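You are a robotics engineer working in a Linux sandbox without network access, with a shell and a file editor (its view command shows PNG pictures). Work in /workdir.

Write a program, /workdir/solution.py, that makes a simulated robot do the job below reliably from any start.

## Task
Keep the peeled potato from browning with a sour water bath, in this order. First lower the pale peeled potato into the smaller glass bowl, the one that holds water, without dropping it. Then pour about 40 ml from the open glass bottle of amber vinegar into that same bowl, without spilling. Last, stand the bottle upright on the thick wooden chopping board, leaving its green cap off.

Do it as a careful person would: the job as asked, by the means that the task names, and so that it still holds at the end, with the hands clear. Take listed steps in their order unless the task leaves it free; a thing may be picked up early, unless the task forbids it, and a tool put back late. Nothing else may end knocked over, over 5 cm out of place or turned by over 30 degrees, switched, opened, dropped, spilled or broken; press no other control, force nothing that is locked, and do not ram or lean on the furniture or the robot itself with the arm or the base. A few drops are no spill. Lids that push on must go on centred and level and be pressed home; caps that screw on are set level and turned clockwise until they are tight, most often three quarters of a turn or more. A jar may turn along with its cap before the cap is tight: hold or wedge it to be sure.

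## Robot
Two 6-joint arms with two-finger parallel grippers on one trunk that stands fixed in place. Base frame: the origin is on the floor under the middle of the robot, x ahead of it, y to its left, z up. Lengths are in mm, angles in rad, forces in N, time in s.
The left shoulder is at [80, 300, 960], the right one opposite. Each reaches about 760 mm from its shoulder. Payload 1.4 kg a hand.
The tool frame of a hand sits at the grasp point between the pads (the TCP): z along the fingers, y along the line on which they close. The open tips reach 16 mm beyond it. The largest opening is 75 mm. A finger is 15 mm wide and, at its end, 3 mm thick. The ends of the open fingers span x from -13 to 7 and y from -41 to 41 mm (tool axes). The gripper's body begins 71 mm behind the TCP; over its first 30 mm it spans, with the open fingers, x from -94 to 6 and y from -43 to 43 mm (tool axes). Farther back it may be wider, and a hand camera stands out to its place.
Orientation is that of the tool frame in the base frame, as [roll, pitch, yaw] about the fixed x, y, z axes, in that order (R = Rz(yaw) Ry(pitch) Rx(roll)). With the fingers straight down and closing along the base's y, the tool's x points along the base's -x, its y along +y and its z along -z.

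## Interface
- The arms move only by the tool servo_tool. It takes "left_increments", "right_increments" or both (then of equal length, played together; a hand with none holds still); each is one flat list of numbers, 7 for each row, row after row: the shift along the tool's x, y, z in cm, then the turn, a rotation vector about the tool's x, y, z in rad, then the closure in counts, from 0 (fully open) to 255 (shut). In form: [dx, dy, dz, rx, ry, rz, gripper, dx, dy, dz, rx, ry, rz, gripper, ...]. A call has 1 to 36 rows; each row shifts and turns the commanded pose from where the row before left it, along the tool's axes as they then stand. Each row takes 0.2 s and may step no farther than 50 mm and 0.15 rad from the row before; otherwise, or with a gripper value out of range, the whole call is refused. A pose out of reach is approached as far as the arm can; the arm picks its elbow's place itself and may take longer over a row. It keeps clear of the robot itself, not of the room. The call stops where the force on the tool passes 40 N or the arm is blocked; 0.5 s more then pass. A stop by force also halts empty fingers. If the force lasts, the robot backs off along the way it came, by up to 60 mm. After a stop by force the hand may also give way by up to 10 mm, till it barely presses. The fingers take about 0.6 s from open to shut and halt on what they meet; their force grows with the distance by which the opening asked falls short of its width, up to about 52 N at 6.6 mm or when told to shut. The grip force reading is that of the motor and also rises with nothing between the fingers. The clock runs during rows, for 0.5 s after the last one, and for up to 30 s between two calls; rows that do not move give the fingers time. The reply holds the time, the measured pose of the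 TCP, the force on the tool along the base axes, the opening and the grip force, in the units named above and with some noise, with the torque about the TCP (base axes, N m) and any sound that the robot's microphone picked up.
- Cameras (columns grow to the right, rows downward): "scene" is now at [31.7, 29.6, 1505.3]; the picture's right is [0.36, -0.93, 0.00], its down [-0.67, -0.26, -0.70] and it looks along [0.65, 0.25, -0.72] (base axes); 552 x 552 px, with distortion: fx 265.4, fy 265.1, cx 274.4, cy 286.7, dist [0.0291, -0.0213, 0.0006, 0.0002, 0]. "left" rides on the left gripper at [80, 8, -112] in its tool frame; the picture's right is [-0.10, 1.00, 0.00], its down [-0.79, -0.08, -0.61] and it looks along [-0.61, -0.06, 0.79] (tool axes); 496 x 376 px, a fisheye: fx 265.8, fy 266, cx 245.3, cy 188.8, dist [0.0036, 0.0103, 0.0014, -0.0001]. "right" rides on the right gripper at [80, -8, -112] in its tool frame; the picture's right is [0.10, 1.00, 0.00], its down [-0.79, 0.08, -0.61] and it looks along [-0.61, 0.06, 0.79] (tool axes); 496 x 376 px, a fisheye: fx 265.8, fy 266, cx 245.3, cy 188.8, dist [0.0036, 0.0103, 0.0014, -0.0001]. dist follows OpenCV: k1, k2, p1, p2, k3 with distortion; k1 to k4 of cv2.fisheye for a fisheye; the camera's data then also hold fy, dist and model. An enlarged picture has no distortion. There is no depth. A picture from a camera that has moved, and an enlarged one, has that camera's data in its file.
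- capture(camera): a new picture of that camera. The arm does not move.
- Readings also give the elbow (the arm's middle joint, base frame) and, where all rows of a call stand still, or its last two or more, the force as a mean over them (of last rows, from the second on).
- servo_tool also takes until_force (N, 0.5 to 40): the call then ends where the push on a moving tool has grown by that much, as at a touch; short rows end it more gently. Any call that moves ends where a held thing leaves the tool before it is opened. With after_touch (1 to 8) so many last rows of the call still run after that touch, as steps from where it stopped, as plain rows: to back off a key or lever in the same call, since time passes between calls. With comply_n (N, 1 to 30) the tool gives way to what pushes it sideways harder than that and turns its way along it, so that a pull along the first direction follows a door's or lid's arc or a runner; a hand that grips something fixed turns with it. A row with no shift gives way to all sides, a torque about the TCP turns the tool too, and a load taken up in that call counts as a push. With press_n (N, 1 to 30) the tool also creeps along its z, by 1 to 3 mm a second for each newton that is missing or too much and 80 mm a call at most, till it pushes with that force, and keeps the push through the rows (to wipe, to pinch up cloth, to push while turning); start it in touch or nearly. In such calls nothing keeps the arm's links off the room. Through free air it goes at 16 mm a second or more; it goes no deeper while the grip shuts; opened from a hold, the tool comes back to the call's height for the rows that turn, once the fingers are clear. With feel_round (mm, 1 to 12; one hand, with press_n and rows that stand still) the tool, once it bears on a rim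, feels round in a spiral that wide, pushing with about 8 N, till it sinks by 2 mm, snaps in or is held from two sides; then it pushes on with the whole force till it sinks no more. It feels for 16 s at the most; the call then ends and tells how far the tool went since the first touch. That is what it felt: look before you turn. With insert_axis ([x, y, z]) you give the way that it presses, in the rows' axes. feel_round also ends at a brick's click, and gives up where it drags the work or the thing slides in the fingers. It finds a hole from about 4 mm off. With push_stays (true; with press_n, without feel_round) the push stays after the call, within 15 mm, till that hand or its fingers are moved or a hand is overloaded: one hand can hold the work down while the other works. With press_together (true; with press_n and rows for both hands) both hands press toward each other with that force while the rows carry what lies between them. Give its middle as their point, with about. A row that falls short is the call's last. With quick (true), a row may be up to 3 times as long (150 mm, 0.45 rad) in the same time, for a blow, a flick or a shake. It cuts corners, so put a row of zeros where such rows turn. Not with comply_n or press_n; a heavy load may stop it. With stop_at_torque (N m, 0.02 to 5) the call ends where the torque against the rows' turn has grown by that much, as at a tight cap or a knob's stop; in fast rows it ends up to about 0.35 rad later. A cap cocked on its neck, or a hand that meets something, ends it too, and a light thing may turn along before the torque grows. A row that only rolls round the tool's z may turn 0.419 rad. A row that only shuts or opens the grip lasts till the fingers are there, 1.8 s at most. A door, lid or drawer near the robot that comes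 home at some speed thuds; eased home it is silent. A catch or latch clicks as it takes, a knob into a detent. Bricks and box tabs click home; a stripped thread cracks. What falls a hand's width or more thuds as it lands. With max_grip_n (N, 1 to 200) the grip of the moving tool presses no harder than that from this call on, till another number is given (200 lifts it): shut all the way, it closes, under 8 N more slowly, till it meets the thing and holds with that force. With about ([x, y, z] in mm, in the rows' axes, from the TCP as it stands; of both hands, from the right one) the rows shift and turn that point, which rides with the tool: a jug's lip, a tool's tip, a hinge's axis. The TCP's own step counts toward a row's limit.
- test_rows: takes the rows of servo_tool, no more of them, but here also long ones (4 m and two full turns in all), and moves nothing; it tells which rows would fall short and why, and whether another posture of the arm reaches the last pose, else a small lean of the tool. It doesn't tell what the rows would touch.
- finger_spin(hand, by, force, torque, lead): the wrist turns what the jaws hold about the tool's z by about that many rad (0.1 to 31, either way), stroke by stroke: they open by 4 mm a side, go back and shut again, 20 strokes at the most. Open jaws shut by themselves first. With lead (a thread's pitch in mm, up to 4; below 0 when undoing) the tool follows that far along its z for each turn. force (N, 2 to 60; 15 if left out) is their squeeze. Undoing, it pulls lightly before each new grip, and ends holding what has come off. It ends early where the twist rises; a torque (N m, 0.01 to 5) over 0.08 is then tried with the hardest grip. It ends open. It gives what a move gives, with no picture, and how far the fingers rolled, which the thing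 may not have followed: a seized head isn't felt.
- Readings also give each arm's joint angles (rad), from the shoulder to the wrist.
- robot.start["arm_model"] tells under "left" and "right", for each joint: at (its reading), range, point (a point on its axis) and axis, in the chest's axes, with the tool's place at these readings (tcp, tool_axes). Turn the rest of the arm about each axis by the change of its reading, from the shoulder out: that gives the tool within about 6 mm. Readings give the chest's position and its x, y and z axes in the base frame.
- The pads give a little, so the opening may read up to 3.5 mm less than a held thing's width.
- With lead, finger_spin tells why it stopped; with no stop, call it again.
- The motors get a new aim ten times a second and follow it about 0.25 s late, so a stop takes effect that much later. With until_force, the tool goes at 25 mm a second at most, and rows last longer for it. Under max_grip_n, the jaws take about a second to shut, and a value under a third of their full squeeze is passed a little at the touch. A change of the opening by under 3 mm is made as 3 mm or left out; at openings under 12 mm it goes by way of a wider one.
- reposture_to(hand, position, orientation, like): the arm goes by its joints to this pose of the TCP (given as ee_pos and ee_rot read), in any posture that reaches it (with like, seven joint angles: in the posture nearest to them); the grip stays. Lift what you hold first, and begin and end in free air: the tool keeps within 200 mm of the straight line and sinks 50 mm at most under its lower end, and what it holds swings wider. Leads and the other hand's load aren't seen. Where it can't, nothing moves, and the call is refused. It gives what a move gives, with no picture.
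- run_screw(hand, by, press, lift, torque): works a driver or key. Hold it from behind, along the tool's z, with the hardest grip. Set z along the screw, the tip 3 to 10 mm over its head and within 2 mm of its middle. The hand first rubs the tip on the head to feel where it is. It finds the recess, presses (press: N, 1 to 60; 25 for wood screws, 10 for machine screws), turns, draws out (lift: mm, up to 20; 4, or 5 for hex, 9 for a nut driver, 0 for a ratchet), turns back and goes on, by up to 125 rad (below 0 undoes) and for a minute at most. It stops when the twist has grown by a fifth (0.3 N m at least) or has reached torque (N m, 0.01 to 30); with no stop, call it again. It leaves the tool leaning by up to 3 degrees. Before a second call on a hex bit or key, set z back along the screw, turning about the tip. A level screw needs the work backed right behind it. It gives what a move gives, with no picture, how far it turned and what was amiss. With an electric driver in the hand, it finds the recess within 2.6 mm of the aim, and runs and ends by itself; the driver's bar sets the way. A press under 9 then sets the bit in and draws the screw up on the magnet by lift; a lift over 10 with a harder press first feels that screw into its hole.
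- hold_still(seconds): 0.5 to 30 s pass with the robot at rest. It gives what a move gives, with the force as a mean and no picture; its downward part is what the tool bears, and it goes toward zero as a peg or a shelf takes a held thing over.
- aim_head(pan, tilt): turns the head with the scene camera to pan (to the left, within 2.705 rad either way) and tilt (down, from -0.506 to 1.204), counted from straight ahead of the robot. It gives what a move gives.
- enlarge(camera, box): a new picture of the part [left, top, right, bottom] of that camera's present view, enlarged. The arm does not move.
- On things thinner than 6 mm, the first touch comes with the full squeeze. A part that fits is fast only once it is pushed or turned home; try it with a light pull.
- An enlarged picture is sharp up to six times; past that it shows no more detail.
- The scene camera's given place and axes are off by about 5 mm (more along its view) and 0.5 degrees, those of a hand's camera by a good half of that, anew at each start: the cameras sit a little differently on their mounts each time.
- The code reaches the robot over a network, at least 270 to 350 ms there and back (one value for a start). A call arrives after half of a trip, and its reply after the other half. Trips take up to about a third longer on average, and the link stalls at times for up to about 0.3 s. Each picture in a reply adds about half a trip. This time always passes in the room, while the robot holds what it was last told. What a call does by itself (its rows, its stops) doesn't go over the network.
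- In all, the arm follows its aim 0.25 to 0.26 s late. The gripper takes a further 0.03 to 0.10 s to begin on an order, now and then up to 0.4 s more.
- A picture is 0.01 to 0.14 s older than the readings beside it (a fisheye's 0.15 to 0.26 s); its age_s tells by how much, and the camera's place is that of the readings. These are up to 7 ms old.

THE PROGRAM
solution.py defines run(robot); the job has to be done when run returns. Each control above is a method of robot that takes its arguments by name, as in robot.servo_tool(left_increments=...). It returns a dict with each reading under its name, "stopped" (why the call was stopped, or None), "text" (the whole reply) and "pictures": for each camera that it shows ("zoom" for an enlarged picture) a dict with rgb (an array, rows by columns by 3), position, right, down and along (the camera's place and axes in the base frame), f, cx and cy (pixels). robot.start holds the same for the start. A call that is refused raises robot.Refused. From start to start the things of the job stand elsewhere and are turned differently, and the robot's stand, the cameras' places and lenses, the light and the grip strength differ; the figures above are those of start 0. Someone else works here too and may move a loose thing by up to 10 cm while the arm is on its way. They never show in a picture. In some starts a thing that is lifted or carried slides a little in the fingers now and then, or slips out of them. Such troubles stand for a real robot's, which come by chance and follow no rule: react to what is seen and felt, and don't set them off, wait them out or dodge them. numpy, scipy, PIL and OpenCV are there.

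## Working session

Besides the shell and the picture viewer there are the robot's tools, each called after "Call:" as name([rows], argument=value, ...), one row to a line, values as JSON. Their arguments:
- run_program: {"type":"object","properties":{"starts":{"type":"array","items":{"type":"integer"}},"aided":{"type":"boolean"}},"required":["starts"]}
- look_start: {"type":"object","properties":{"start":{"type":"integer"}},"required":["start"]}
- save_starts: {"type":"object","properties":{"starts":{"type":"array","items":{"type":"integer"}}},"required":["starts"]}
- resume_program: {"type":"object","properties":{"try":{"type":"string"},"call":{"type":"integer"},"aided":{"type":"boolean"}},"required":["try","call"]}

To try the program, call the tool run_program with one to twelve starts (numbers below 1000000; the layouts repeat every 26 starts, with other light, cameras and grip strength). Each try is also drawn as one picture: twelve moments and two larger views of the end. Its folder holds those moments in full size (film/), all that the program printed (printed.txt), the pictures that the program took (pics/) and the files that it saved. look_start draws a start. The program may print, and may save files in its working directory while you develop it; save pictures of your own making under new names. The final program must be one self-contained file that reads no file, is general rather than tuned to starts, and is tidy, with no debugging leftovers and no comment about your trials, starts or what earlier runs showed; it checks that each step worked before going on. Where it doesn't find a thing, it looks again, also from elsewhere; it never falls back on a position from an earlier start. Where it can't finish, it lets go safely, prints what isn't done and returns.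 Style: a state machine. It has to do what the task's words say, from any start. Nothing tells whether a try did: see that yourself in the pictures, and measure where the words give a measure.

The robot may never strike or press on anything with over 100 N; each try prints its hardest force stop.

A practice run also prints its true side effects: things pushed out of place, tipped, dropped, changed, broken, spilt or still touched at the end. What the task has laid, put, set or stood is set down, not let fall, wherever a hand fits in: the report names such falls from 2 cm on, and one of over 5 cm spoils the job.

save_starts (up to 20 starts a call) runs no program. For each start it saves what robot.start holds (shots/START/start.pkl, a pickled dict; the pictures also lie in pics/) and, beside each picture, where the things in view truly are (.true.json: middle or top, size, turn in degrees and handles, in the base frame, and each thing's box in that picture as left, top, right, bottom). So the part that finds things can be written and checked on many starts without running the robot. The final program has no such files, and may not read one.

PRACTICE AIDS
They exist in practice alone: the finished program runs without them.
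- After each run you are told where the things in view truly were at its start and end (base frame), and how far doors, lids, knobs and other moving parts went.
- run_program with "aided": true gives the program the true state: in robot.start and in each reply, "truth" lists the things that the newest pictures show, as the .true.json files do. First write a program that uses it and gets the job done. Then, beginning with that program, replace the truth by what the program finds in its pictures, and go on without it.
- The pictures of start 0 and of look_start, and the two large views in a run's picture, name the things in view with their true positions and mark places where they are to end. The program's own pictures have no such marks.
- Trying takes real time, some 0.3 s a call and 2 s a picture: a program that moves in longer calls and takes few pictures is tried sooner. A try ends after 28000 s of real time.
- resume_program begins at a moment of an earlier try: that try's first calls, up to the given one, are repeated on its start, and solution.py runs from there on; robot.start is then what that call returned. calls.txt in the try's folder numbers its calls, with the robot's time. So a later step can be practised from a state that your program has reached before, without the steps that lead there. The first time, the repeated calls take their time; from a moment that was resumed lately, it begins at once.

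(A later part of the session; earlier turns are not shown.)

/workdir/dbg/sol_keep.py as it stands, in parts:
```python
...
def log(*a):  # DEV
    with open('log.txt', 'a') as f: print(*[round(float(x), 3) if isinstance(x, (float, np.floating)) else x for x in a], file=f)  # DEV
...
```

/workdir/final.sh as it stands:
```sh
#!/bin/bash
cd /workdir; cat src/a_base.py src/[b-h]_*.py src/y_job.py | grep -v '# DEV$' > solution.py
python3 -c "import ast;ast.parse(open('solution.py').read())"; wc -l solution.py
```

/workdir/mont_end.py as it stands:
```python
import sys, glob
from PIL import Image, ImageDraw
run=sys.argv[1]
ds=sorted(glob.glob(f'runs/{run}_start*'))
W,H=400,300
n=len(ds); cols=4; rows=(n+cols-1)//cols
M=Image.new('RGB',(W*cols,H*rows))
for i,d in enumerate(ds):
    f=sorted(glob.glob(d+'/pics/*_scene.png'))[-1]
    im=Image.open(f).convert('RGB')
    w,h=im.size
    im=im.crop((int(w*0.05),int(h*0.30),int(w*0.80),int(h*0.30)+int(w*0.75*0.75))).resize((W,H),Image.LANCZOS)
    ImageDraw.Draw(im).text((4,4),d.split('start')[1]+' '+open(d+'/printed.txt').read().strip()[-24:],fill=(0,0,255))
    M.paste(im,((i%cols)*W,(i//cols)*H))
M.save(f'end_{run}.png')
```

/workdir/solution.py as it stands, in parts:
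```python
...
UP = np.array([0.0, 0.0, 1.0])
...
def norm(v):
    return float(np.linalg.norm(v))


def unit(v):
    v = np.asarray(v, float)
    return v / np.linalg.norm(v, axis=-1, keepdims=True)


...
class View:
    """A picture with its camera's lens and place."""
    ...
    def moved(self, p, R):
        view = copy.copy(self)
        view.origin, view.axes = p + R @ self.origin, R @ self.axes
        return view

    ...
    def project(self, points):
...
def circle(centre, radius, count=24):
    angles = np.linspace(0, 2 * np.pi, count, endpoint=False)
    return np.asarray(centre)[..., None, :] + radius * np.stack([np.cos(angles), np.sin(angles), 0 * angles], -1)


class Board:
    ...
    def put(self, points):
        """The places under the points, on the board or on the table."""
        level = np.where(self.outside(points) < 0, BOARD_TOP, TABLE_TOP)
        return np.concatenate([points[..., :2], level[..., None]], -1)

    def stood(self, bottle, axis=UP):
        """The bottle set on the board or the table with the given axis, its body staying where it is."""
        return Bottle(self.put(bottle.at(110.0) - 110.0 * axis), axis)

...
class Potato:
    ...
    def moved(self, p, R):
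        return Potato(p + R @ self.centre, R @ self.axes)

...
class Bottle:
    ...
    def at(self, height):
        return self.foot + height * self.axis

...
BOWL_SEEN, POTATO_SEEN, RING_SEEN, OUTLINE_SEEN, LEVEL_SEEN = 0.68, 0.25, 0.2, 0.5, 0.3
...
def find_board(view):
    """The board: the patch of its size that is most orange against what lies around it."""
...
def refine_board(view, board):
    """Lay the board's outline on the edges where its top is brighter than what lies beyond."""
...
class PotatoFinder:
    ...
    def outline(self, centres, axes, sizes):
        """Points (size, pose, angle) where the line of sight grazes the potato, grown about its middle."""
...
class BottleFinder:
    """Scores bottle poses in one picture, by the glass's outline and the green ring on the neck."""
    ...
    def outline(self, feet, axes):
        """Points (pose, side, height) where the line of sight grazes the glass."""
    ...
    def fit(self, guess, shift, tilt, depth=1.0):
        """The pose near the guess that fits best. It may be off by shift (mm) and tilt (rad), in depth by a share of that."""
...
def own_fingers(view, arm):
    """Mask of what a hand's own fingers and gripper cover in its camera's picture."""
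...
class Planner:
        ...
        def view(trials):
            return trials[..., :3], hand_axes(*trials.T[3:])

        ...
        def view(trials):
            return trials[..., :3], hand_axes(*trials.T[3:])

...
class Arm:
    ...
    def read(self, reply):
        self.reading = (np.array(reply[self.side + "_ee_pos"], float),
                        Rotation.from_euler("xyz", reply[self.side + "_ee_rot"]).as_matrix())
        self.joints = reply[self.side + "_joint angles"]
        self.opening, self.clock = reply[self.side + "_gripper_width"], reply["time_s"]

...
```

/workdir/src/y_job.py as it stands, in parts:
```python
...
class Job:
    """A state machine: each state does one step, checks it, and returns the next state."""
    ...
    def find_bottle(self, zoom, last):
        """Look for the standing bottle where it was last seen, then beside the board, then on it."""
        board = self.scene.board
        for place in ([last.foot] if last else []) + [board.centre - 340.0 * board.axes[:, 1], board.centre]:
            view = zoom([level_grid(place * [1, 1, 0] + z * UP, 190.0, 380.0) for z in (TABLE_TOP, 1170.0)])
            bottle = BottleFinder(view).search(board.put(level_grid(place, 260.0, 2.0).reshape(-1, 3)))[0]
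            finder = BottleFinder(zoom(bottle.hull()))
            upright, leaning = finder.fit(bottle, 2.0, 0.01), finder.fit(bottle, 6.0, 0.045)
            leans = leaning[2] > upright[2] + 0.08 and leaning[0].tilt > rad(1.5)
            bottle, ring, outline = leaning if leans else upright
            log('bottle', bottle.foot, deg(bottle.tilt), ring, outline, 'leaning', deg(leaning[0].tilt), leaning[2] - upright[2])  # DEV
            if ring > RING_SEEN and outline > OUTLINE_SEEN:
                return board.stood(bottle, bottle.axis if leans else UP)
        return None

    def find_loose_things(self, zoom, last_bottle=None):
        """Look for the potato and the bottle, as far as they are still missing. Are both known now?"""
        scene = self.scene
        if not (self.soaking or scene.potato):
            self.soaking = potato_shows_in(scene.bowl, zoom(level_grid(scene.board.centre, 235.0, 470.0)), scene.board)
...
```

```bash
cd /workdir; cp -r src old/src_v7; python3 - <<'E'
f='src/y_job.py'; s=open(f).read()
old="""            if ring > RING_SEEN and outline > OUTLINE_SEEN:
                return board.stood(bottle, bottle.axis if leans else UP)
"""
new="""            if ring > RING_SEEN and outline > OUTLINE_SEEN:
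                # A picture tells depth least well: slide the bottle along the line of sight onto its support.
                sight = unit(bottle.at(110.0) - finder.view.origin)
                sunk = np.clip(board.put(bottle.foot)[2] - bottle.foot[2], -10.0, 10.0)
                bottle = bottle.moved(sight * sunk / min(sight[2], -0.5), np.eye(3))
                log('slid to', bottle.foot)  # DEV
                return board.stood(bottle, bottle.axis if leans else UP)
"""
assert s.count(old)==1; open(f,'w').write(s.replace(old,new))
E
./final.sh; diff old/final_1.py solution.py; cat > t76.py <<'E'
import glob, pickle, json, importlib.util, numpy as np, types
from PIL import Image
def mod(p):
    sp=importlib.util.spec_from_file_location('m',p); m=importlib.util.module_from_spec(sp); sp.loader.exec_module(m); return m
def load(S,f):
    p=json.load(open(f[:-4]+'.json')); p['rgb']=np.array(Image.open(f).convert('RGB')); return S.View(p)
for S in (mod('old/final_1.py'),mod('solution.py')):
    out=[]
    for r,ks in (('044_start286277',(5,6,9,10)),('044_start286277',(39,40,42,43)),('044_start286277',(58,59,60,61)),('044_start495549',(5,6,9,10)),('044_start618043',(5,6,9,10))):
        d='runs/%s/pics/'%r
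        board=S.find_board(load(S,d+'%03d_scene.png'%ks[0])); board=S.refine_board(load(S,d+'%03d_zoom.png'%ks[1]),board)
        views=iter([load(S,d+'%03d_zoom.png'%k) for k in ks[2:]])
        job=types.SimpleNamespace(scene=types.SimpleNamespace(board=board))
        b=S.Job.find_bottle(job,lambda pts: next(views),None)
        out.append(np.round(b.foot,1).tolist())
    print(out)
E
python3 t76.py 2>&1 | tail -5; python3 - <<'E'
import glob,random
used={int(d.split('start')[1]) for d in glob.glob('/workdir/runs/*_start*')}|{int(d.split('/')[-1]) for d in glob.glob('/workdir/shots/*')}
random.seed(77)
order=[709574%26,285395%26,17,15,9]; order=list(dict.fromkeys(order+list(range(26))))
out=[]
for l in order:
    while True:
        s=random.randrange(1000,38000)*26+l
        if s not in used: break
    out.append(s)
print(out[:12]); print(out[12:24]); print(out[24:])
E
```

```text
1851 solution.py
1475a1476,1479
>                 # A picture tells depth least well: slide the bottle along the line of sight onto its support.
>                 sight = unit(bottle.at(110.0) - finder.view.origin)
>                 sunk = np.clip(board.put(bottle.foot)[2] - bottle.foot[2], -10.0, 10.0)
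>                 bottle = bottle.moved(sight * sunk / min(sight[2], -0.5), np.eye(3))
[[711.1, -43.1, 921.0], [714.0, -43.0, 921.0], [710.4, -43.2, 921.0], [707.8, -42.7, 921.0], [603.3, 0.9, 921.0]]
[[709.1, -42.9, 921.0], [710.4, -42.7, 921.0], [709.3, -43.1, 921.0], [702.4, -42.3, 921.0], [603.8, 0.9, 921.0]]
[456620, 581327, 362223, 435775, 355065, 222040, 524083, 837462, 976615, 431214, 273863, 973186]
[879015, 30144, 503007, 74320, 873119, 320230, 351848, 890440, 688084, 337605, 590846, 573791]
[225886, 174563]
```

```bash
cd /workdir; cat > t77.py <<'E'
import pickle, numpy as np, cv2, types
from PIL import Image
import solution as S
def kview(f):
    z=pickle.load(open(f,'rb')); v=S.View.__new__(S.View); v.__dict__.update(z['view']); return v,z
vf,zf=kview('runs/045_start286277/k021_right.pkl')
f=S.BottleFinder(vf,S.own_fingers(vf,types.SimpleNamespace(opening=75.0,pose=zf['pose'])))
tiles=[]
for x in (721.8,709.5,695.0):
    b,r,o=f.fit(S.Bottle(np.array([x,-43.4,921.])),8.0,0.025,0.7)
    print(x,np.round(b.at(100),1),np.round(np.degrees(b.axis[:2]),1),round(r,2),round(o,3), round(float(np.linalg.norm(b.at(100)-vf.origin)),1))
    im=cv2.resize(vf.rgb,None,fx=3,fy=3,interpolation=cv2.INTER_CUBIC)
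    for p in vf.project(f.outline(b.foot[None],b.axis[None])).reshape(-1,2): cv2.circle(im,(int(p[0]*3+1),int(p[1]*3+1)),1,(255,0,255),-1)
    tiles.append(im[:780,600:980])
Image.fromarray(np.hstack(tiles)).save('m.png')
E
python3 t77.py
```

```text
721.8 [ 714.5  -35.8 1040.7] [-0.6 -0.6] 0.3 0.628 260.0
709.5 [ 709.2  -38.8 1036.4] [-0.7 -0.3] 0.29 0.597 253.2
695.0 [ 698.1  -46.6 1029.5] [0.6 0.9] 0.3 0.582 238.8
```

View /workdir/m.png

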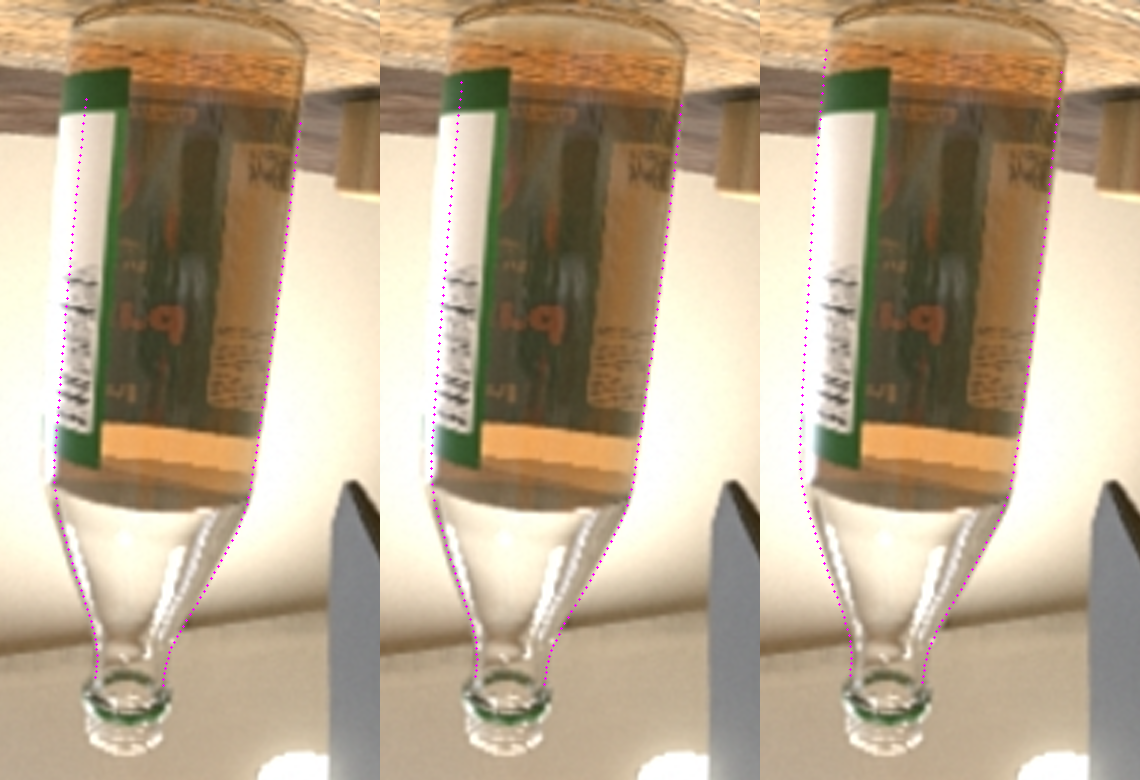

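Call:
run_program(starts=[456620,581327,362223,435775,355065,222040,524083,837462,976615,431214,273863,973186])

```text
start 456620: the program ran to its end; ended at 299 s after 138 calls; force stops 0; side effects: none; picture: runs/046_start456620/film.png
truly, at the start (base frame, mm): peeled potato middle [603.0, 105.0, 983.0], turned 167.0 degrees; glass water bowl middle [590.0, 268.0, 1003.0], turned 90.0 degrees; vinegar bottle middle [552.0, -100.0, 1038.0], turned 127.0 degrees; chopping board middle [590.0, 278.0, 940.0], turned 90.0 degrees; woven placemat middle [609.0, -152.0, 921.0], its own corners [[847.0, -348.0, 921.0], [849.0, 42.0, 921.0], [369.0, 41.0, 921.0], [373.0, -335.0, 921.0]], 100% lying open; saucepan lid middle [492.0, -602.0, 1035.0], turned -70.0 degrees; saucepan middle [520.0, -680.0, 969.0], turned -70.0 degrees; lid middle [649.0, -130.0, 929.0], turned 90.0 degrees; potato middle [602.0, 605.0, 1008.0], turned -175.0 degrees; potato middle [575.0, 657.0, 997.0], turned 33.0 degrees; potato middle [577.0, 720.0, 976.0], turned 84.0 degrees
truly, at the end (base frame, mm): glass water bowl middle [590.0, 268.0, 1003.0], turned 90.0 degrees; vinegar bottle middle [453.0, 406.0, 1076.0], turned 174.0 degrees; chopping board middle [590.0, 278.0, 940.0], turned 90.0 degrees; saucepan lid middle [492.0, -602.0, 1035.0], turned -70.0 degrees; saucepan middle [520.0, -680.0, 969.0], turned -70.0 degrees; potato middle [602.0, 605.0, 1008.0], turned -175.0 degrees; potato middle [575.0, 657.0, 997.0], turned 33.0 degrees; potato middle [577.0, 720.0, 976.0], turned 84.0 degrees; large glass bowl middle [642.0, 684.0, 979.0], turned 90.0 degrees; woven placemat middle [609.0, 714.0, 921.0], its own corners [[849.0, 519.0,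 921.0], [849.0, 909.0, 921.0], [369.0, 909.0, 921.0], [369.0, 519.0, 921.0]], 100% lying open; potato middle [675.0, 616.0, 992.0], turned 46.0 degrees
Done (41 ml poured).

start 581327: the program ran to its end; ended at 287 s after 129 calls; force stops 0; side effects: none; picture: runs/046_start581327/film.png
truly, at the start (base frame, mm): peeled potato middle [618.0, 74.0, 983.0], turned -172.0 degrees; glass water bowl middle [590.0, 218.0, 1003.0], turned 90.0 degrees; vinegar bottle middle [610.0, -109.0, 1038.0], turned 17.0 degrees; chopping board middle [590.0, 228.0, 940.0], turned 90.0 degrees; woven placemat middle [609.0, -203.0, 921.0], its own corners [[849.0, -397.0, 921.0], [849.0, -7.0, 921.0], [369.0, -9.0, 921.0], [374.0, -397.0, 921.0]], 100% lying open; lid middle [649.0, -180.0, 929.0], turned 90.0 degrees; potato middle [575.0, 607.0, 997.0], turned 33.0 degrees; potato middle [602.0, 555.0, 1008.0], turned -175.0 degrees; potato middle [577.0, 670.0, 976.0], turned 84.0 degrees; saucepan lid middle [492.0, -652.0, 1035.0], turned -70.0 degrees; saucepan middle [520.0, -730.0, 969.0], turned -70.0 degrees; woven placemat middle [609.0, 664.0, 921.0], its own corners [[849.0, 469.0, 921.0], [849.0, 859.0, 921.0], [369.0, 859.0, 921.0], [369.0, 469.0, 921.0]], 100% lying open; large glass bowl middle [642.0, 634.0, 979.0], turned 90.0 degrees
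truly, at the end (base frame, mm): glass water bowl middle [590.0, 218.0, 1003.0], turned 90.0 degrees; vinegar bottle middle [463.0, 361.0, 1076.0], turned 50.0 degrees; chopping board middle [590.0, 228.0, 940.0], turned 90.0 degrees; saucepan lid middle [492.0, -652.0, 1035.0], turned -70.0 degrees; saucepan middle [520.0, -730.0, 969.0], turned -70.0 degrees; potato middle [575.0, 607.0, 997.0], turned 33.0 degrees; potato middle [602.0, 555.0, 1008.0], turned -175.0 degrees; potato middle [577.0, 670.0, 976.0], turned 84.0 degrees; woven placemat middle [609.0, 664.0, 921.0], its own corners [[849.0, 469.0, 921.0], [849.0, 859.0, 921.0], [369.0, 859.0, 921.0], [369.0, 469.0, 921.0]], 100% lying open; large glass bowl middle [642.0, 634.0, 979.0], turned 90.0 degrees; potato middle [675.0, 566.0, 992.0], turned 46.0 degrees; potato middle [653.0, 656.0, 1003.0], turned -178.0 degrees; potato middle [622.0, 723.0, 1022.0], turned -175.0 degrees; potato middle [648.0, 706.0, 976.0], turned -172.0 degrees
Done (37 ml poured).

start 362223: the program ran to its end; ended at 331 s after 154 calls; force stops 0; side effects: none; picture: runs/046_start362223/film.png
truly, at the start (base frame, mm): peeled potato middle [522.0, 93.0, 983.0], turned -150.0 degrees; glass water bowl middle [540.0, 268.0, 1003.0], turned 90.0 degrees; vinegar bottle middle [697.0, -38.0, 1038.0], turned 73.0 degrees; chopping board middle [540.0, 278.0, 940.0], turned 90.0 degrees; saucepan lid middle [442.0, -602.0, 1035.0], turned -70.0 degrees; saucepan middle [470.0, -680.0, 969.0], turned -70.0 degrees; potato middle [552.0, 605.0, 1008.0], turned -175.0 degrees; potato middle [525.0, 657.0, 997.0], turned 33.0 degrees
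truly, at the end (base frame, mm): glass water bowl middle [540.0, 268.0, 1003.0], turned 90.0 degrees; vinegar bottle middle [398.0, 414.0, 1076.0], turned 158.0 degrees; chopping board middle [540.0, 278.0, 940.0], turned 90.0 degrees; saucepan lid middle [442.0, -602.0, 1035.0], turned -70.0 degrees; saucepan middle [470.0, -680.0, 969.0], turned -70.0 degrees; potato middle [552.0, 605.0, 1008.0], turned -175.0 degrees; potato middle [525.0, 657.0, 997.0], turned 33.0 degrees; potato middle [527.0, 720.0, 976.0], turned 84.0 degrees; potato middle [625.0, 616.0, 992.0], turned 46.0 degrees; large glass bowl middle [592.0, 684.0, 979.0], turned 90.0 degrees; woven placemat middle [559.0, 714.0, 921.0], its own corners [[799.0, 519.0, 921.0], [799.0, 909.0, 921.0], [319.0, 909.0, 921.0], [319.0, 519.0, 921.0]], 100% lying open; potato middle [603.0, 706.0, 1003.0], turned -178.0 degrees; potato middle [572.0, 773.0, 1022.0], turned -175.0 degrees; potato middle [598.0, 756.0, 976.0], turned -172.0 degrees; potato middle [639.0, 689.0, 954.0], turned 95.0 degrees
Done (39 ml poured).

start 435775: the program ran to its end; ended at 288 s after 128 calls; force stops 0; side effects: none; picture: runs/046_start435775/film.png
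truly, at the start (base frame, mm): peeled potato middle [527.0, 43.0, 983.0], turned -159.0 degrees; glass water bowl middle [590.0, 218.0, 1003.0], turned 90.0 degrees; vinegar bottle middle [715.0, -46.0, 1038.0], turned -75.0 degrees; chopping board middle [590.0, 228.0, 940.0], turned 90.0 degrees; woven placemat middle [610.0, -202.0, 921.0], its own corners [[849.0, -398.0, 921.0], [849.0, -8.0, 921.0], [369.0, -9.0, 921.0], [374.0, -393.0, 921.0]], 100% lying open; lid middle [650.0, -180.0, 929.0], turned 90.0 degrees; potato middle [575.0, 607.0, 997.0], turned 33.0 degrees; potato middle [602.0, 555.0, 1008.0], turned -175.0 degrees; potato middle [577.0, 670.0, 976.0], turned 84.0 degrees; saucepan lid middle [492.0, -652.0, 1035.0], turned -70.0 degrees; saucepan middle [520.0, -730.0, 969.0], turned -70.0 degrees; woven placemat middle [609.0, 664.0, 921.0], its own corners [[849.0, 469.0, 921.0], [849.0, 859.0, 921.0], [369.0, 859.0, 921.0], [369.0, 469.0, 921.0]], 100% lying open; large glass bowl middle [642.0, 634.0, 979.0], turned 90.0 degrees
truly, at the end (base frame, mm): glass water bowl middle [590.0, 218.0, 1003.0], turned 90.0 degrees; vinegar bottle middle [448.0, 363.0, 1076.0], turned -19.0 degrees; chopping board middle [590.0, 228.0, 940.0], turned 90.0 degrees; saucepan lid middle [492.0, -652.0, 1035.0], turned -70.0 degrees; saucepan middle [520.0, -730.0, 969.0], turned -70.0 degrees; potato middle [575.0, 607.0, 997.0], turned 33.0 degrees; potato middle [602.0, 555.0, 1008.0], turned -175.0 degrees; potato middle [577.0, 670.0, 976.0], turned 84.0 degrees; woven placemat middle [609.0, 664.0, 921.0], its own corners [[849.0, 469.0, 921.0], [849.0, 859.0, 921.0], [369.0, 859.0, 921.0], [369.0, 469.0, 921.0]], 100% lying open; large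 glass bowl middle [642.0, 634.0, 979.0], turned 90.0 degrees; potato middle [675.0, 566.0, 992.0], turned 46.0 degrees; potato middle [653.0, 656.0, 1003.0], turned -178.0 degrees; potato middle [622.0, 723.0, 1022.0], turned -175.0 degrees
Done (38 ml poured).

start 355065: the program ran to its end; ended at 325 s after 152 calls; force stops 0; side effects: none; picture: runs/046_start355065/film.png
truly, at the start (base frame, mm): peeled potato middle [544.0, 43.0, 983.0], turned -4.0 degrees; glass water bowl middle [590.0, 218.0, 1003.0], turned 90.0 degrees; vinegar bottle middle [728.0, -56.0, 1038.0], turned 121.0 degrees; chopping board middle [590.0, 228.0, 940.0], turned 90.0 degrees; woven placemat middle [610.0, -202.0, 921.0], its own corners [[849.0, -398.0, 921.0], [849.0, -8.0, 921.0], [369.0, -9.0, 921.0], [373.0, -393.0, 921.0]], 100% lying open; lid middle [649.0, -180.0, 929.0], turned 90.0 degrees; potato middle [575.0, 607.0, 997.0], turned 33.0 degrees; potato middle [602.0, 555.0, 1008.0], turned -175.0 degrees; potato middle [577.0, 670.0, 976.0], turned 84.0 degrees; saucepan lid middle [492.0, -652.0, 1035.0], turned -70.0 degrees; saucepan middle [520.0, -730.0, 969.0], turned -70.0 degrees; woven placemat middle [609.0, 664.0, 921.0], its own corners [[849.0, 469.0, 921.0], [849.0, 859.0, 921.0], [369.0, 859.0, 921.0], [369.0, 469.0, 921.0]], 100% lying open; large glass bowl middle [642.0, 634.0, 979.0], turned 90.0 degrees; potato middle [675.0, 566.0, 992.0], turned 46.0 degrees
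truly, at the end (base frame, mm): glass water bowl middle [590.0, 218.0, 1003.0], turned 90.0 degrees; vinegar bottle middle [460.0, 358.0, 1076.0], turned 174.0 degrees; chopping board middle [590.0, 228.0, 940.0], turned 90.0 degrees; saucepan lid middle [492.0, -652.0, 1035.0], turned -70.0 degrees; saucepan middle [520.0, -730.0, 969.0], turned -70.0 degrees; potato middle [575.0, 607.0, 997.0], turned 33.0 degrees; potato middle [602.0, 555.0, 1008.0], turned -175.0 degrees; potato middle [577.0, 670.0, 976.0], turned 84.0 degrees; woven placemat middle [609.0, 664.0, 921.0], its own corners [[849.0, 469.0, 921.0], [849.0, 859.0, 921.0], [369.0, 859.0, 921.0], [369.0, 469.0, 921.0]], 100% lying open; large glass bowl middle [642.0, 634.0, 979.0], turned 90.0 degrees; potato middle [675.0, 566.0, 992.0], turned 46.0 degrees; potato middle [653.0, 656.0, 1003.0], turned -178.0 degrees; potato middle [622.0, 723.0, 1022.0], turned -175.0 degrees; potato middle [648.0, 706.0, 976.0], turned -172.0 degrees
Done (41 ml poured).

start 222040: the program ran to its end; ended at 253 s after 118 calls; force stops 0; side effects: none; picture: runs/046_start222040/film.png
truly, at the start (base frame, mm): peeled potato middle [513.0, 108.0, 983.0], turned 173.0 degrees; glass water bowl middle [540.0, 268.0, 1003.0], turned 90.0 degrees; vinegar bottle middle [475.0, -62.0, 1038.0], turned 127.0 degrees; chopping board middle [540.0, 278.0, 940.0], turned 90.0 degrees; saucepan lid middle [442.0, -602.0, 1035.0], turned -70.0 degrees; saucepan middle [470.0, -680.0, 969.0], turned -70.0 degrees; potato middle [552.0, 605.0, 1008.0], turned -175.0 degrees; potato middle [525.0, 657.0, 997.0], turned 33.0 degrees
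truly, at the end (base frame, mm): glass water bowl middle [540.0, 268.0, 1003.0], turned 90.0 degrees; vinegar bottle middle [386.0, 404.0, 1076.0], turned 168.0 degrees; chopping board middle [540.0, 278.0, 940.0], turned 90.0 degrees; saucepan lid middle [442.0, -602.0, 1035.0], turned -70.0 degrees; saucepan middle [470.0, -680.0, 969.0], turned -70.0 degrees; potato middle [552.0, 605.0, 1008.0], turned -175.0 degrees; potato middle [525.0, 657.0, 997.0], turned 33.0 degrees; potato middle [527.0, 720.0, 976.0], turned 84.0 degrees; potato middle [625.0, 616.0, 992.0], turned 46.0 degrees; large glass bowl middle [592.0, 684.0, 979.0], turned 90.0 degrees; woven placemat middle [559.0, 714.0, 921.0], its own corners [[799.0, 519.0, 921.0], [799.0, 909.0, 921.0], [319.0, 909.0, 921.0], [319.0, 519.0, 921.0]], 100% lying open; potato middle [603.0, 706.0, 1003.0], turned -178.0 degrees; potato middle [572.0, 773.0, 1022.0], turned -175.0 degrees; potato middle [598.0, 756.0, 976.0], turned -172.0 degrees; potato middle [639.0, 689.0, 954.0], turned 95.0 degrees
Done (38 ml poured).

start 524083: the program ran to its end; ended at 297 s after 133 calls; force stops 0; side effects: none; picture: runs/046_start524083/film.png
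truly, at the start (base frame, mm): peeled potato middle [513.0, -15.0, 983.0], turned 179.0 degrees; glass water bowl middle [590.0, 168.0, 1003.0], turned 90.0 degrees; vinegar bottle middle [624.0, -146.0, 1038.0], turned -178.0 degrees; chopping board middle [590.0, 178.0, 940.0], turned 90.0 degrees; woven placemat middle [610.0, -253.0, 921.0], its own corners [[849.0, -448.0, 921.0], [849.0, -58.0, 921.0], [369.0, -59.0, 921.0], [373.0, -445.0, 921.0]], 100% lying open; lid middle [649.0, -230.0, 929.0], turned 90.0 degrees; potato middle [575.0, 557.0, 997.0], turned 33.0 degrees; potato middle [602.0, 505.0, 1008.0], turned -175.0 degrees; potato middle [577.0, 620.0, 976.0], turned 84.0 degrees; woven placemat middle [609.0, 614.0, 921.0], its own corners [[849.0, 419.0, 921.0], [849.0, 809.0, 921.0], [369.0, 809.0, 921.0], [369.0, 419.0, 921.0]], 100% lying open; large glass bowl middle [642.0, 584.0, 979.0], turned 90.0 degrees; potato middle [622.0, 673.0, 1022.0], turned -175.0 degrees; potato middle [653.0, 606.0, 1003.0], turned -178.0 degrees; potato middle [675.0, 516.0, 992.0], turned 46.0 degrees
truly, at the end (base frame, mm): glass water bowl middle [590.0, 168.0, 1003.0], turned 90.0 degrees; vinegar bottle middle [445.0, 318.0, 1076.0], turned -119.0 degrees; chopping board middle [591.0, 178.0, 940.0], turned 90.0 degrees; saucepan lid middle [492.0, -702.0, 1035.0], turned -70.0 degrees; potato middle [575.0, 557.0, 997.0], turned 33.0 degrees; potato middle [602.0, 505.0, 1008.0], turned -175.0 degrees; potato middle [577.0, 620.0, 976.0], turned 84.0 degrees; saucepan middle [520.0, -780.0, 969.0], turned -70.0 degrees; woven placemat middle [609.0, 614.0, 921.0], its own corners [[849.0, 419.0, 921.0], [849.0, 809.0, 921.0], [369.0, 809.0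, 921.0], [369.0, 419.0, 921.0]], 100% lying open; large glass bowl middle [642.0, 584.0, 979.0], turned 90.0 degrees; potato middle [622.0, 673.0, 1022.0], turned -175.0 degrees; potato middle [653.0, 606.0, 1003.0], turned -178.0 degrees; potato middle [675.0, 516.0, 992.0], turned 46.0 degrees; potato middle [648.0, 656.0, 976.0], turned -172.0 degrees; woven placemat middle [609.0, -253.0, 921.0], its own corners [[849.0, -448.0, 921.0], [849.0, -58.0, 921.0], [369.0, -59.0, 921.0], [373.0, -447.0, 921.0]], 100% lying open
Done (38 ml poured).

start 837462: the program ran to its end; ended at 259 s after 120 calls; force stops 0; side effects: none; picture: runs/046_start837462/film.png
truly, at the start (base frame, mm): peeled potato middle [572.0, 62.0, 983.0], turned 0.0 degrees; glass water bowl middle [590.0, 218.0, 1003.0], turned 90.0 degrees; vinegar bottle middle [526.0, -140.0, 1038.0], turned -116.0 degrees; chopping board middle [590.0, 228.0, 940.0], turned 90.0 degrees; woven placemat middle [609.0, -203.0, 921.0], its own corners [[849.0, -398.0, 921.0], [849.0, -7.0, 921.0], [369.0, -8.0, 921.0], [372.0, -396.0, 921.0]], 100% lying open; lid middle [650.0, -180.0, 929.0], turned 90.0 degrees; potato middle [575.0, 607.0, 997.0], turned 33.0 degrees; potato middle [602.0, 555.0, 1008.0], turned -175.0 degrees; potato middle [577.0, 670.0, 976.0], turned 84.0 degrees; saucepan lid middle [492.0, -652.0, 1035.0], turned -70.0 degrees; saucepan middle [520.0, -730.0, 969.0], turned -70.0 degrees; woven placemat middle [609.0, 664.0, 921.0], its own corners [[849.0, 469.0, 921.0], [849.0, 859.0, 921.0], [369.0, 859.0, 921.0], [369.0, 469.0, 921.0]], 100% lying open; large glass bowl middle [642.0, 634.0, 979.0], turned 90.0 degrees
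truly, at the end (base frame, mm): glass water bowl middle [590.0, 218.0, 1003.0], turned 90.0 degrees; vinegar bottle middle [441.0, 364.0, 1076.0], turned -76.0 degrees; chopping board middle [591.0, 228.0, 940.0], turned 90.0 degrees; saucepan lid middle [492.0, -652.0, 1035.0], turned -70.0 degrees; saucepan middle [520.0, -730.0, 969.0], turned -70.0 degrees; potato middle [575.0, 607.0, 997.0], turned 33.0 degrees; potato middle [602.0, 555.0, 1008.0], turned -175.0 degrees; potato middle [577.0, 670.0, 976.0], turned 84.0 degrees; woven placemat middle [609.0, 664.0, 921.0], its own corners [[849.0, 469.0, 921.0], [849.0, 859.0, 921.0], [369.0, 859.0, 921.0], [369.0, 469.0, 921.0]], 100% lying open; large glass bowl middle [642.0, 634.0, 979.0], turned 90.0 degrees; potato middle [675.0, 566.0, 992.0], turned 46.0 degrees; potato middle [653.0, 656.0, 1003.0], turned -178.0 degrees; potato middle [622.0, 723.0, 1022.0], turned -175.0 degrees; potato middle [648.0, 706.0, 976.0], turned -172.0 degrees
Done (37 ml poured).

start 976615: the program ran to its end; ended at 325 s after 141 calls; force stops 0; side effects: none; picture: runs/046_start976615/film.png
truly, at the start (base frame, mm): peeled potato middle [523.0, 99.0, 983.0], turned -89.0 degrees; glass water bowl middle [540.0, 268.0, 1003.0], turned 90.0 degrees; vinegar bottle middle [676.0, -74.0, 1038.0], turned 145.0 degrees; chopping board middle [540.0, 278.0, 940.0], turned 90.0 degrees; saucepan lid middle [442.0, -602.0, 1035.0], turned -70.0 degrees; saucepan middle [470.0, -680.0, 969.0], turned -70.0 degrees; potato middle [552.0, 605.0, 1008.0], turned -175.0 degrees; potato middle [525.0, 657.0, 997.0], turned 33.0 degrees; potato middle [625.0, 616.0, 992.0], turned 46.0 degrees
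truly, at the end (base frame, mm): glass water bowl middle [540.0, 268.0, 1003.0], turned 90.0 degrees; vinegar bottle middle [411.0, 413.0, 1076.0], turned -130.0 degrees; chopping board middle [540.0, 278.0, 940.0], turned 90.0 degrees; saucepan lid middle [442.0, -602.0, 1035.0], turned -70.0 degrees; saucepan middle [470.0, -680.0, 969.0], turned -70.0 degrees; potato middle [552.0, 605.0, 1008.0], turned -175.0 degrees; potato middle [525.0, 657.0, 997.0], turned 33.0 degrees; potato middle [527.0, 720.0, 976.0], turned 84.0 degrees; potato middle [625.0, 616.0, 992.0], turned 46.0 degrees; large glass bowl middle [592.0, 684.0, 979.0], turned 90.0 degrees; woven placemat middle [559.0, 714.0, 921.0], its own corners [[799.0, 519.0, 921.0], [799.0, 909.0, 921.0], [319.0, 909.0, 921.0], [319.0, 519.0, 921.0]], 100% lying open; potato middle [603.0, 706.0, 1003.0], turned -178.0 degrees; potato middle [572.0, 773.0, 1022.0], turned -175.0 degrees; potato middle [598.0, 756.0, 976.0], turned -172.0 degrees; potato middle [639.0, 689.0, 954.0], turned 95.0 degrees
Done (38 ml poured).

start 431214: the program ran to its end; ended at 297 s after 130 calls; force stops 0; side effects: none; picture: runs/046_start431214/film.png
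truly, at the start (base frame, mm): peeled potato middle [528.0, 54.0, 983.0], turned 22.0 degrees; glass water bowl middle [590.0, 218.0, 1003.0], turned 90.0 degrees; vinegar bottle middle [734.0, -92.0, 1038.0], turned 39.0 degrees; chopping board middle [590.0, 228.0, 940.0], turned 90.0 degrees; woven placemat middle [610.0, -203.0, 921.0], its own corners [[849.0, -397.0, 921.0], [849.0, -7.0, 921.0], [369.0, -10.0, 921.0], [372.0, -395.0, 921.0]], 100% lying open; lid middle [650.0, -180.0, 929.0], turned 90.0 degrees; potato middle [575.0, 607.0, 997.0], turned 33.0 degrees; potato middle [602.0, 555.0, 1008.0], turned -175.0 degrees; potato middle [577.0, 670.0, 976.0], turned 84.0 degrees; saucepan lid middle [492.0, -652.0, 1035.0], turned -70.0 degrees; saucepan middle [520.0, -730.0, 969.0], turned -70.0 degrees; woven placemat middle [609.0, 664.0, 921.0], its own corners [[849.0, 469.0, 921.0], [849.0, 859.0, 921.0], [369.0, 859.0, 921.0], [369.0, 469.0, 921.0]], 100% lying open; large glass bowl middle [642.0, 634.0, 979.0], turned 90.0 degrees
truly, at the end (base frame, mm): glass water bowl middle [590.0, 218.0, 1003.0], turned 90.0 degrees; vinegar bottle middle [448.0, 361.0, 1076.0], turned 99.0 degrees; chopping board middle [591.0, 228.0, 940.0], turned 90.0 degrees; saucepan lid middle [492.0, -652.0, 1035.0], turned -70.0 degrees; saucepan middle [520.0, -730.0, 969.0], turned -70.0 degrees; potato middle [575.0, 607.0, 997.0], turned 33.0 degrees; potato middle [602.0, 555.0, 1008.0], turned -175.0 degrees; potato middle [577.0, 670.0, 976.0], turned 84.0 degrees; woven placemat middle [609.0, 664.0, 921.0], its own corners [[849.0, 469.0, 921.0], [849.0, 859.0, 921.0], [369.0, 859.0, 921.0], [369.0, 469.0, 921.0]], 100% lying open; large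 glass bowl middle [642.0, 634.0, 979.0], turned 90.0 degrees; potato middle [675.0, 566.0, 992.0], turned 46.0 degrees; potato middle [653.0, 656.0, 1003.0], turned -178.0 degrees; potato middle [622.0, 723.0, 1022.0], turned -175.0 degrees; potato middle [648.0, 706.0, 976.0], turned -172.0 degrees
Done (39 ml poured).

start 273863: the program ran to its end; ended at 255 s after 111 calls; force stops 0; side effects: none; picture: runs/046_start273863/film.png
truly, at the start (base frame, mm): peeled potato middle [588.0, 49.0, 983.0], turned 12.0 degrees; glass water bowl middle [590.0, 218.0, 1003.0], turned 90.0 degrees; vinegar bottle middle [478.0, -98.0, 1038.0], turned 31.0 degrees; chopping board middle [590.0, 228.0, 940.0], turned 90.0 degrees; woven placemat middle [609.0, -202.0, 921.0], its own corners [[849.0, -398.0, 921.0], [849.0, -7.0, 921.0], [369.0, -9.0, 921.0], [371.0, -394.0, 921.0]], 100% lying open; lid middle [650.0, -180.0, 929.0], turned 90.0 degrees; potato middle [575.0, 607.0, 997.0], turned 33.0 degrees; potato middle [602.0, 555.0, 1008.0], turned -175.0 degrees; potato middle [577.0, 670.0, 976.0], turned 84.0 degrees; saucepan lid middle [492.0, -652.0, 1035.0], turned -70.0 degrees; saucepan middle [520.0, -730.0, 969.0], turned -70.0 degrees; woven placemat middle [609.0, 664.0, 921.0], its own corners [[849.0, 469.0, 921.0], [849.0, 859.0, 921.0], [369.0, 859.0, 921.0], [369.0, 469.0, 921.0]], 100% lying open; large glass bowl middle [642.0, 634.0, 979.0], turned 90.0 degrees
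truly, at the end (base frame, mm): glass water bowl middle [590.0, 218.0, 1003.0], turned 90.0 degrees; vinegar bottle middle [453.0, 366.0, 1076.0], turned 71.0 degrees; chopping board middle [590.0, 228.0, 940.0], turned 90.0 degrees; saucepan lid middle [492.0, -652.0, 1035.0], turned -70.0 degrees; saucepan middle [520.0, -730.0, 969.0], turned -70.0 degrees; potato middle [575.0, 607.0, 997.0], turned 33.0 degrees; potato middle [602.0, 555.0, 1008.0], turned -175.0 degrees; potato middle [577.0, 670.0, 976.0], turned 84.0 degrees; woven placemat middle [609.0, 664.0, 921.0], its own corners [[849.0, 469.0, 921.0], [849.0, 859.0, 921.0], [369.0, 859.0, 921.0], [369.0, 469.0, 921.0]], 100% lying open; large glass bowl middle [642.0, 634.0, 979.0], turned 90.0 degrees; potato middle [675.0, 566.0, 992.0], turned 46.0 degrees; potato middle [653.0, 656.0, 1003.0], turned -178.0 degrees; potato middle [622.0, 723.0, 1022.0], turned -175.0 degrees; potato middle [648.0, 706.0, 976.0], turned -172.0 degrees
Done (42 ml poured).

start 973186: the program ran to its end; ended at 268 s after 122 calls; force stops 0; side effects: none; picture: runs/046_start973186/film.png
truly, at the start (base frame, mm): peeled potato middle [557.0, 69.0, 983.0], turned 6.0 degrees; glass water bowl middle [590.0, 218.0, 1003.0], turned 90.0 degrees; vinegar bottle middle [485.0, -93.0, 1038.0], turned 29.0 degrees; chopping board middle [590.0, 228.0, 940.0], turned 90.0 degrees; woven placemat middle [609.0, -202.0, 921.0], its own corners [[849.0, -398.0, 921.0], [849.0, -8.0, 921.0], [369.0, -9.0, 921.0], [372.0, -394.0, 921.0]], 100% lying open; lid middle [649.0, -180.0, 929.0], turned 90.0 degrees; potato middle [575.0, 607.0, 997.0], turned 33.0 degrees; potato middle [602.0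, 555.0, 1008.0], turned -175.0 degrees; potato middle [577.0, 670.0, 976.0], turned 84.0 degrees; saucepan lid middle [492.0, -652.0, 1035.0], turned -70.0 degrees; saucepan middle [520.0, -730.0, 969.0], turned -70.0 degrees; woven placemat middle [609.0, 664.0, 921.0], its own corners [[849.0, 469.0, 921.0], [849.0, 859.0, 921.0], [369.0, 859.0, 921.0], [369.0, 469.0, 921.0]], 100% lying open; large glass bowl middle [642.0, 634.0, 979.0], turned 90.0 degrees
truly, at the end (base frame, mm): glass water bowl middle [590.0, 218.0, 1003.0], turned 90.0 degrees; vinegar bottle middle [449.0, 361.0, 1076.0], turned 64.0 degrees; chopping board middle [590.0, 228.0, 940.0], turned 90.0 degrees; saucepan lid middle [492.0, -652.0, 1035.0], turned -70.0 degrees; saucepan middle [520.0, -730.0, 969.0], turned -70.0 degrees; potato middle [575.0, 607.0, 997.0], turned 33.0 degrees; potato middle [602.0, 555.0, 1008.0], turned -175.0 degrees; potato middle [577.0, 670.0, 976.0], turned 84.0 degrees; woven placemat middle [609.0, 664.0, 921.0], its own corners [[849.0, 469.0, 921.0], [849.0, 859.0, 921.0], [369.0, 859.0, 921.0], [369.0, 469.0, 921.0]], 100% lying open; large glass bowl middle [642.0, 634.0, 979.0], turned 90.0 degrees; potato middle [675.0, 566.0, 992.0], turned 46.0 degrees; potato middle [653.0, 656.0, 1003.0], turned -178.0 degrees; potato middle [622.0, 723.0, 1022.0], turned -175.0 degrees; potato middle [648.0, 706.0, 976.0], turned -172.0 degrees
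Done (37 ml poured).
```

```bash
cd /workdir; cp solution.py old/final_2.py; python3 mont_end.py 046; cmp solution.py runs/046_start973186/solution.py && echo same; grep -nE "DEV|open\(|pickle|truth|log\(" solution.py | grep -v "np.log\|log_colours" | head; grep -l Setback runs/046_*/printed.txt; wc -l solution.py
```

```text
same
1851 solution.py
```

View /workdir/end_046.png

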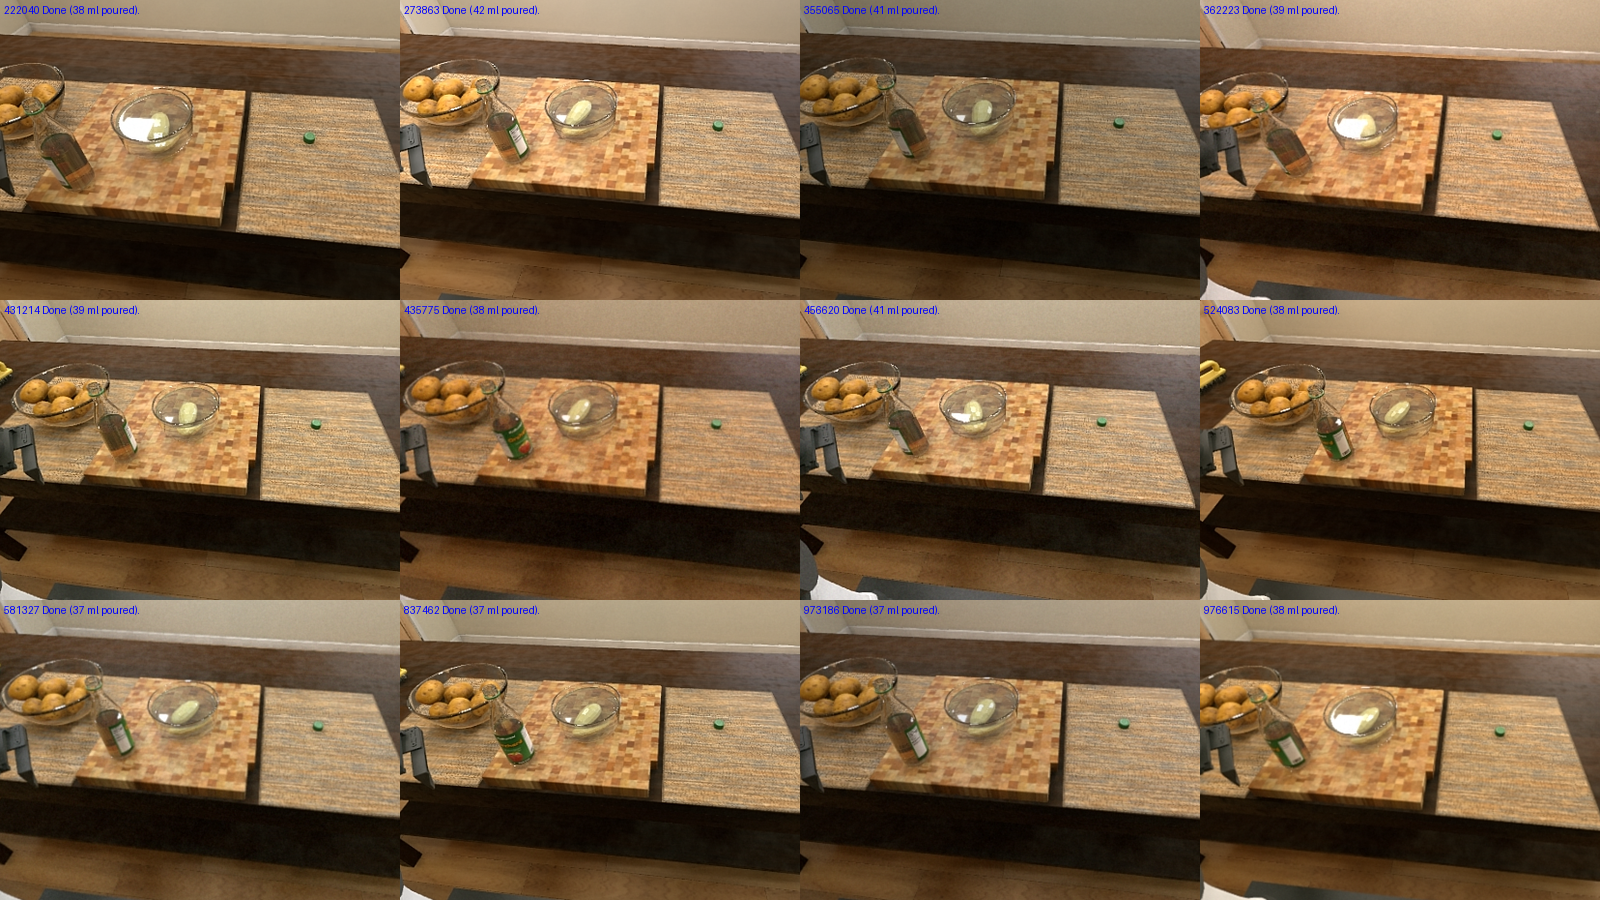

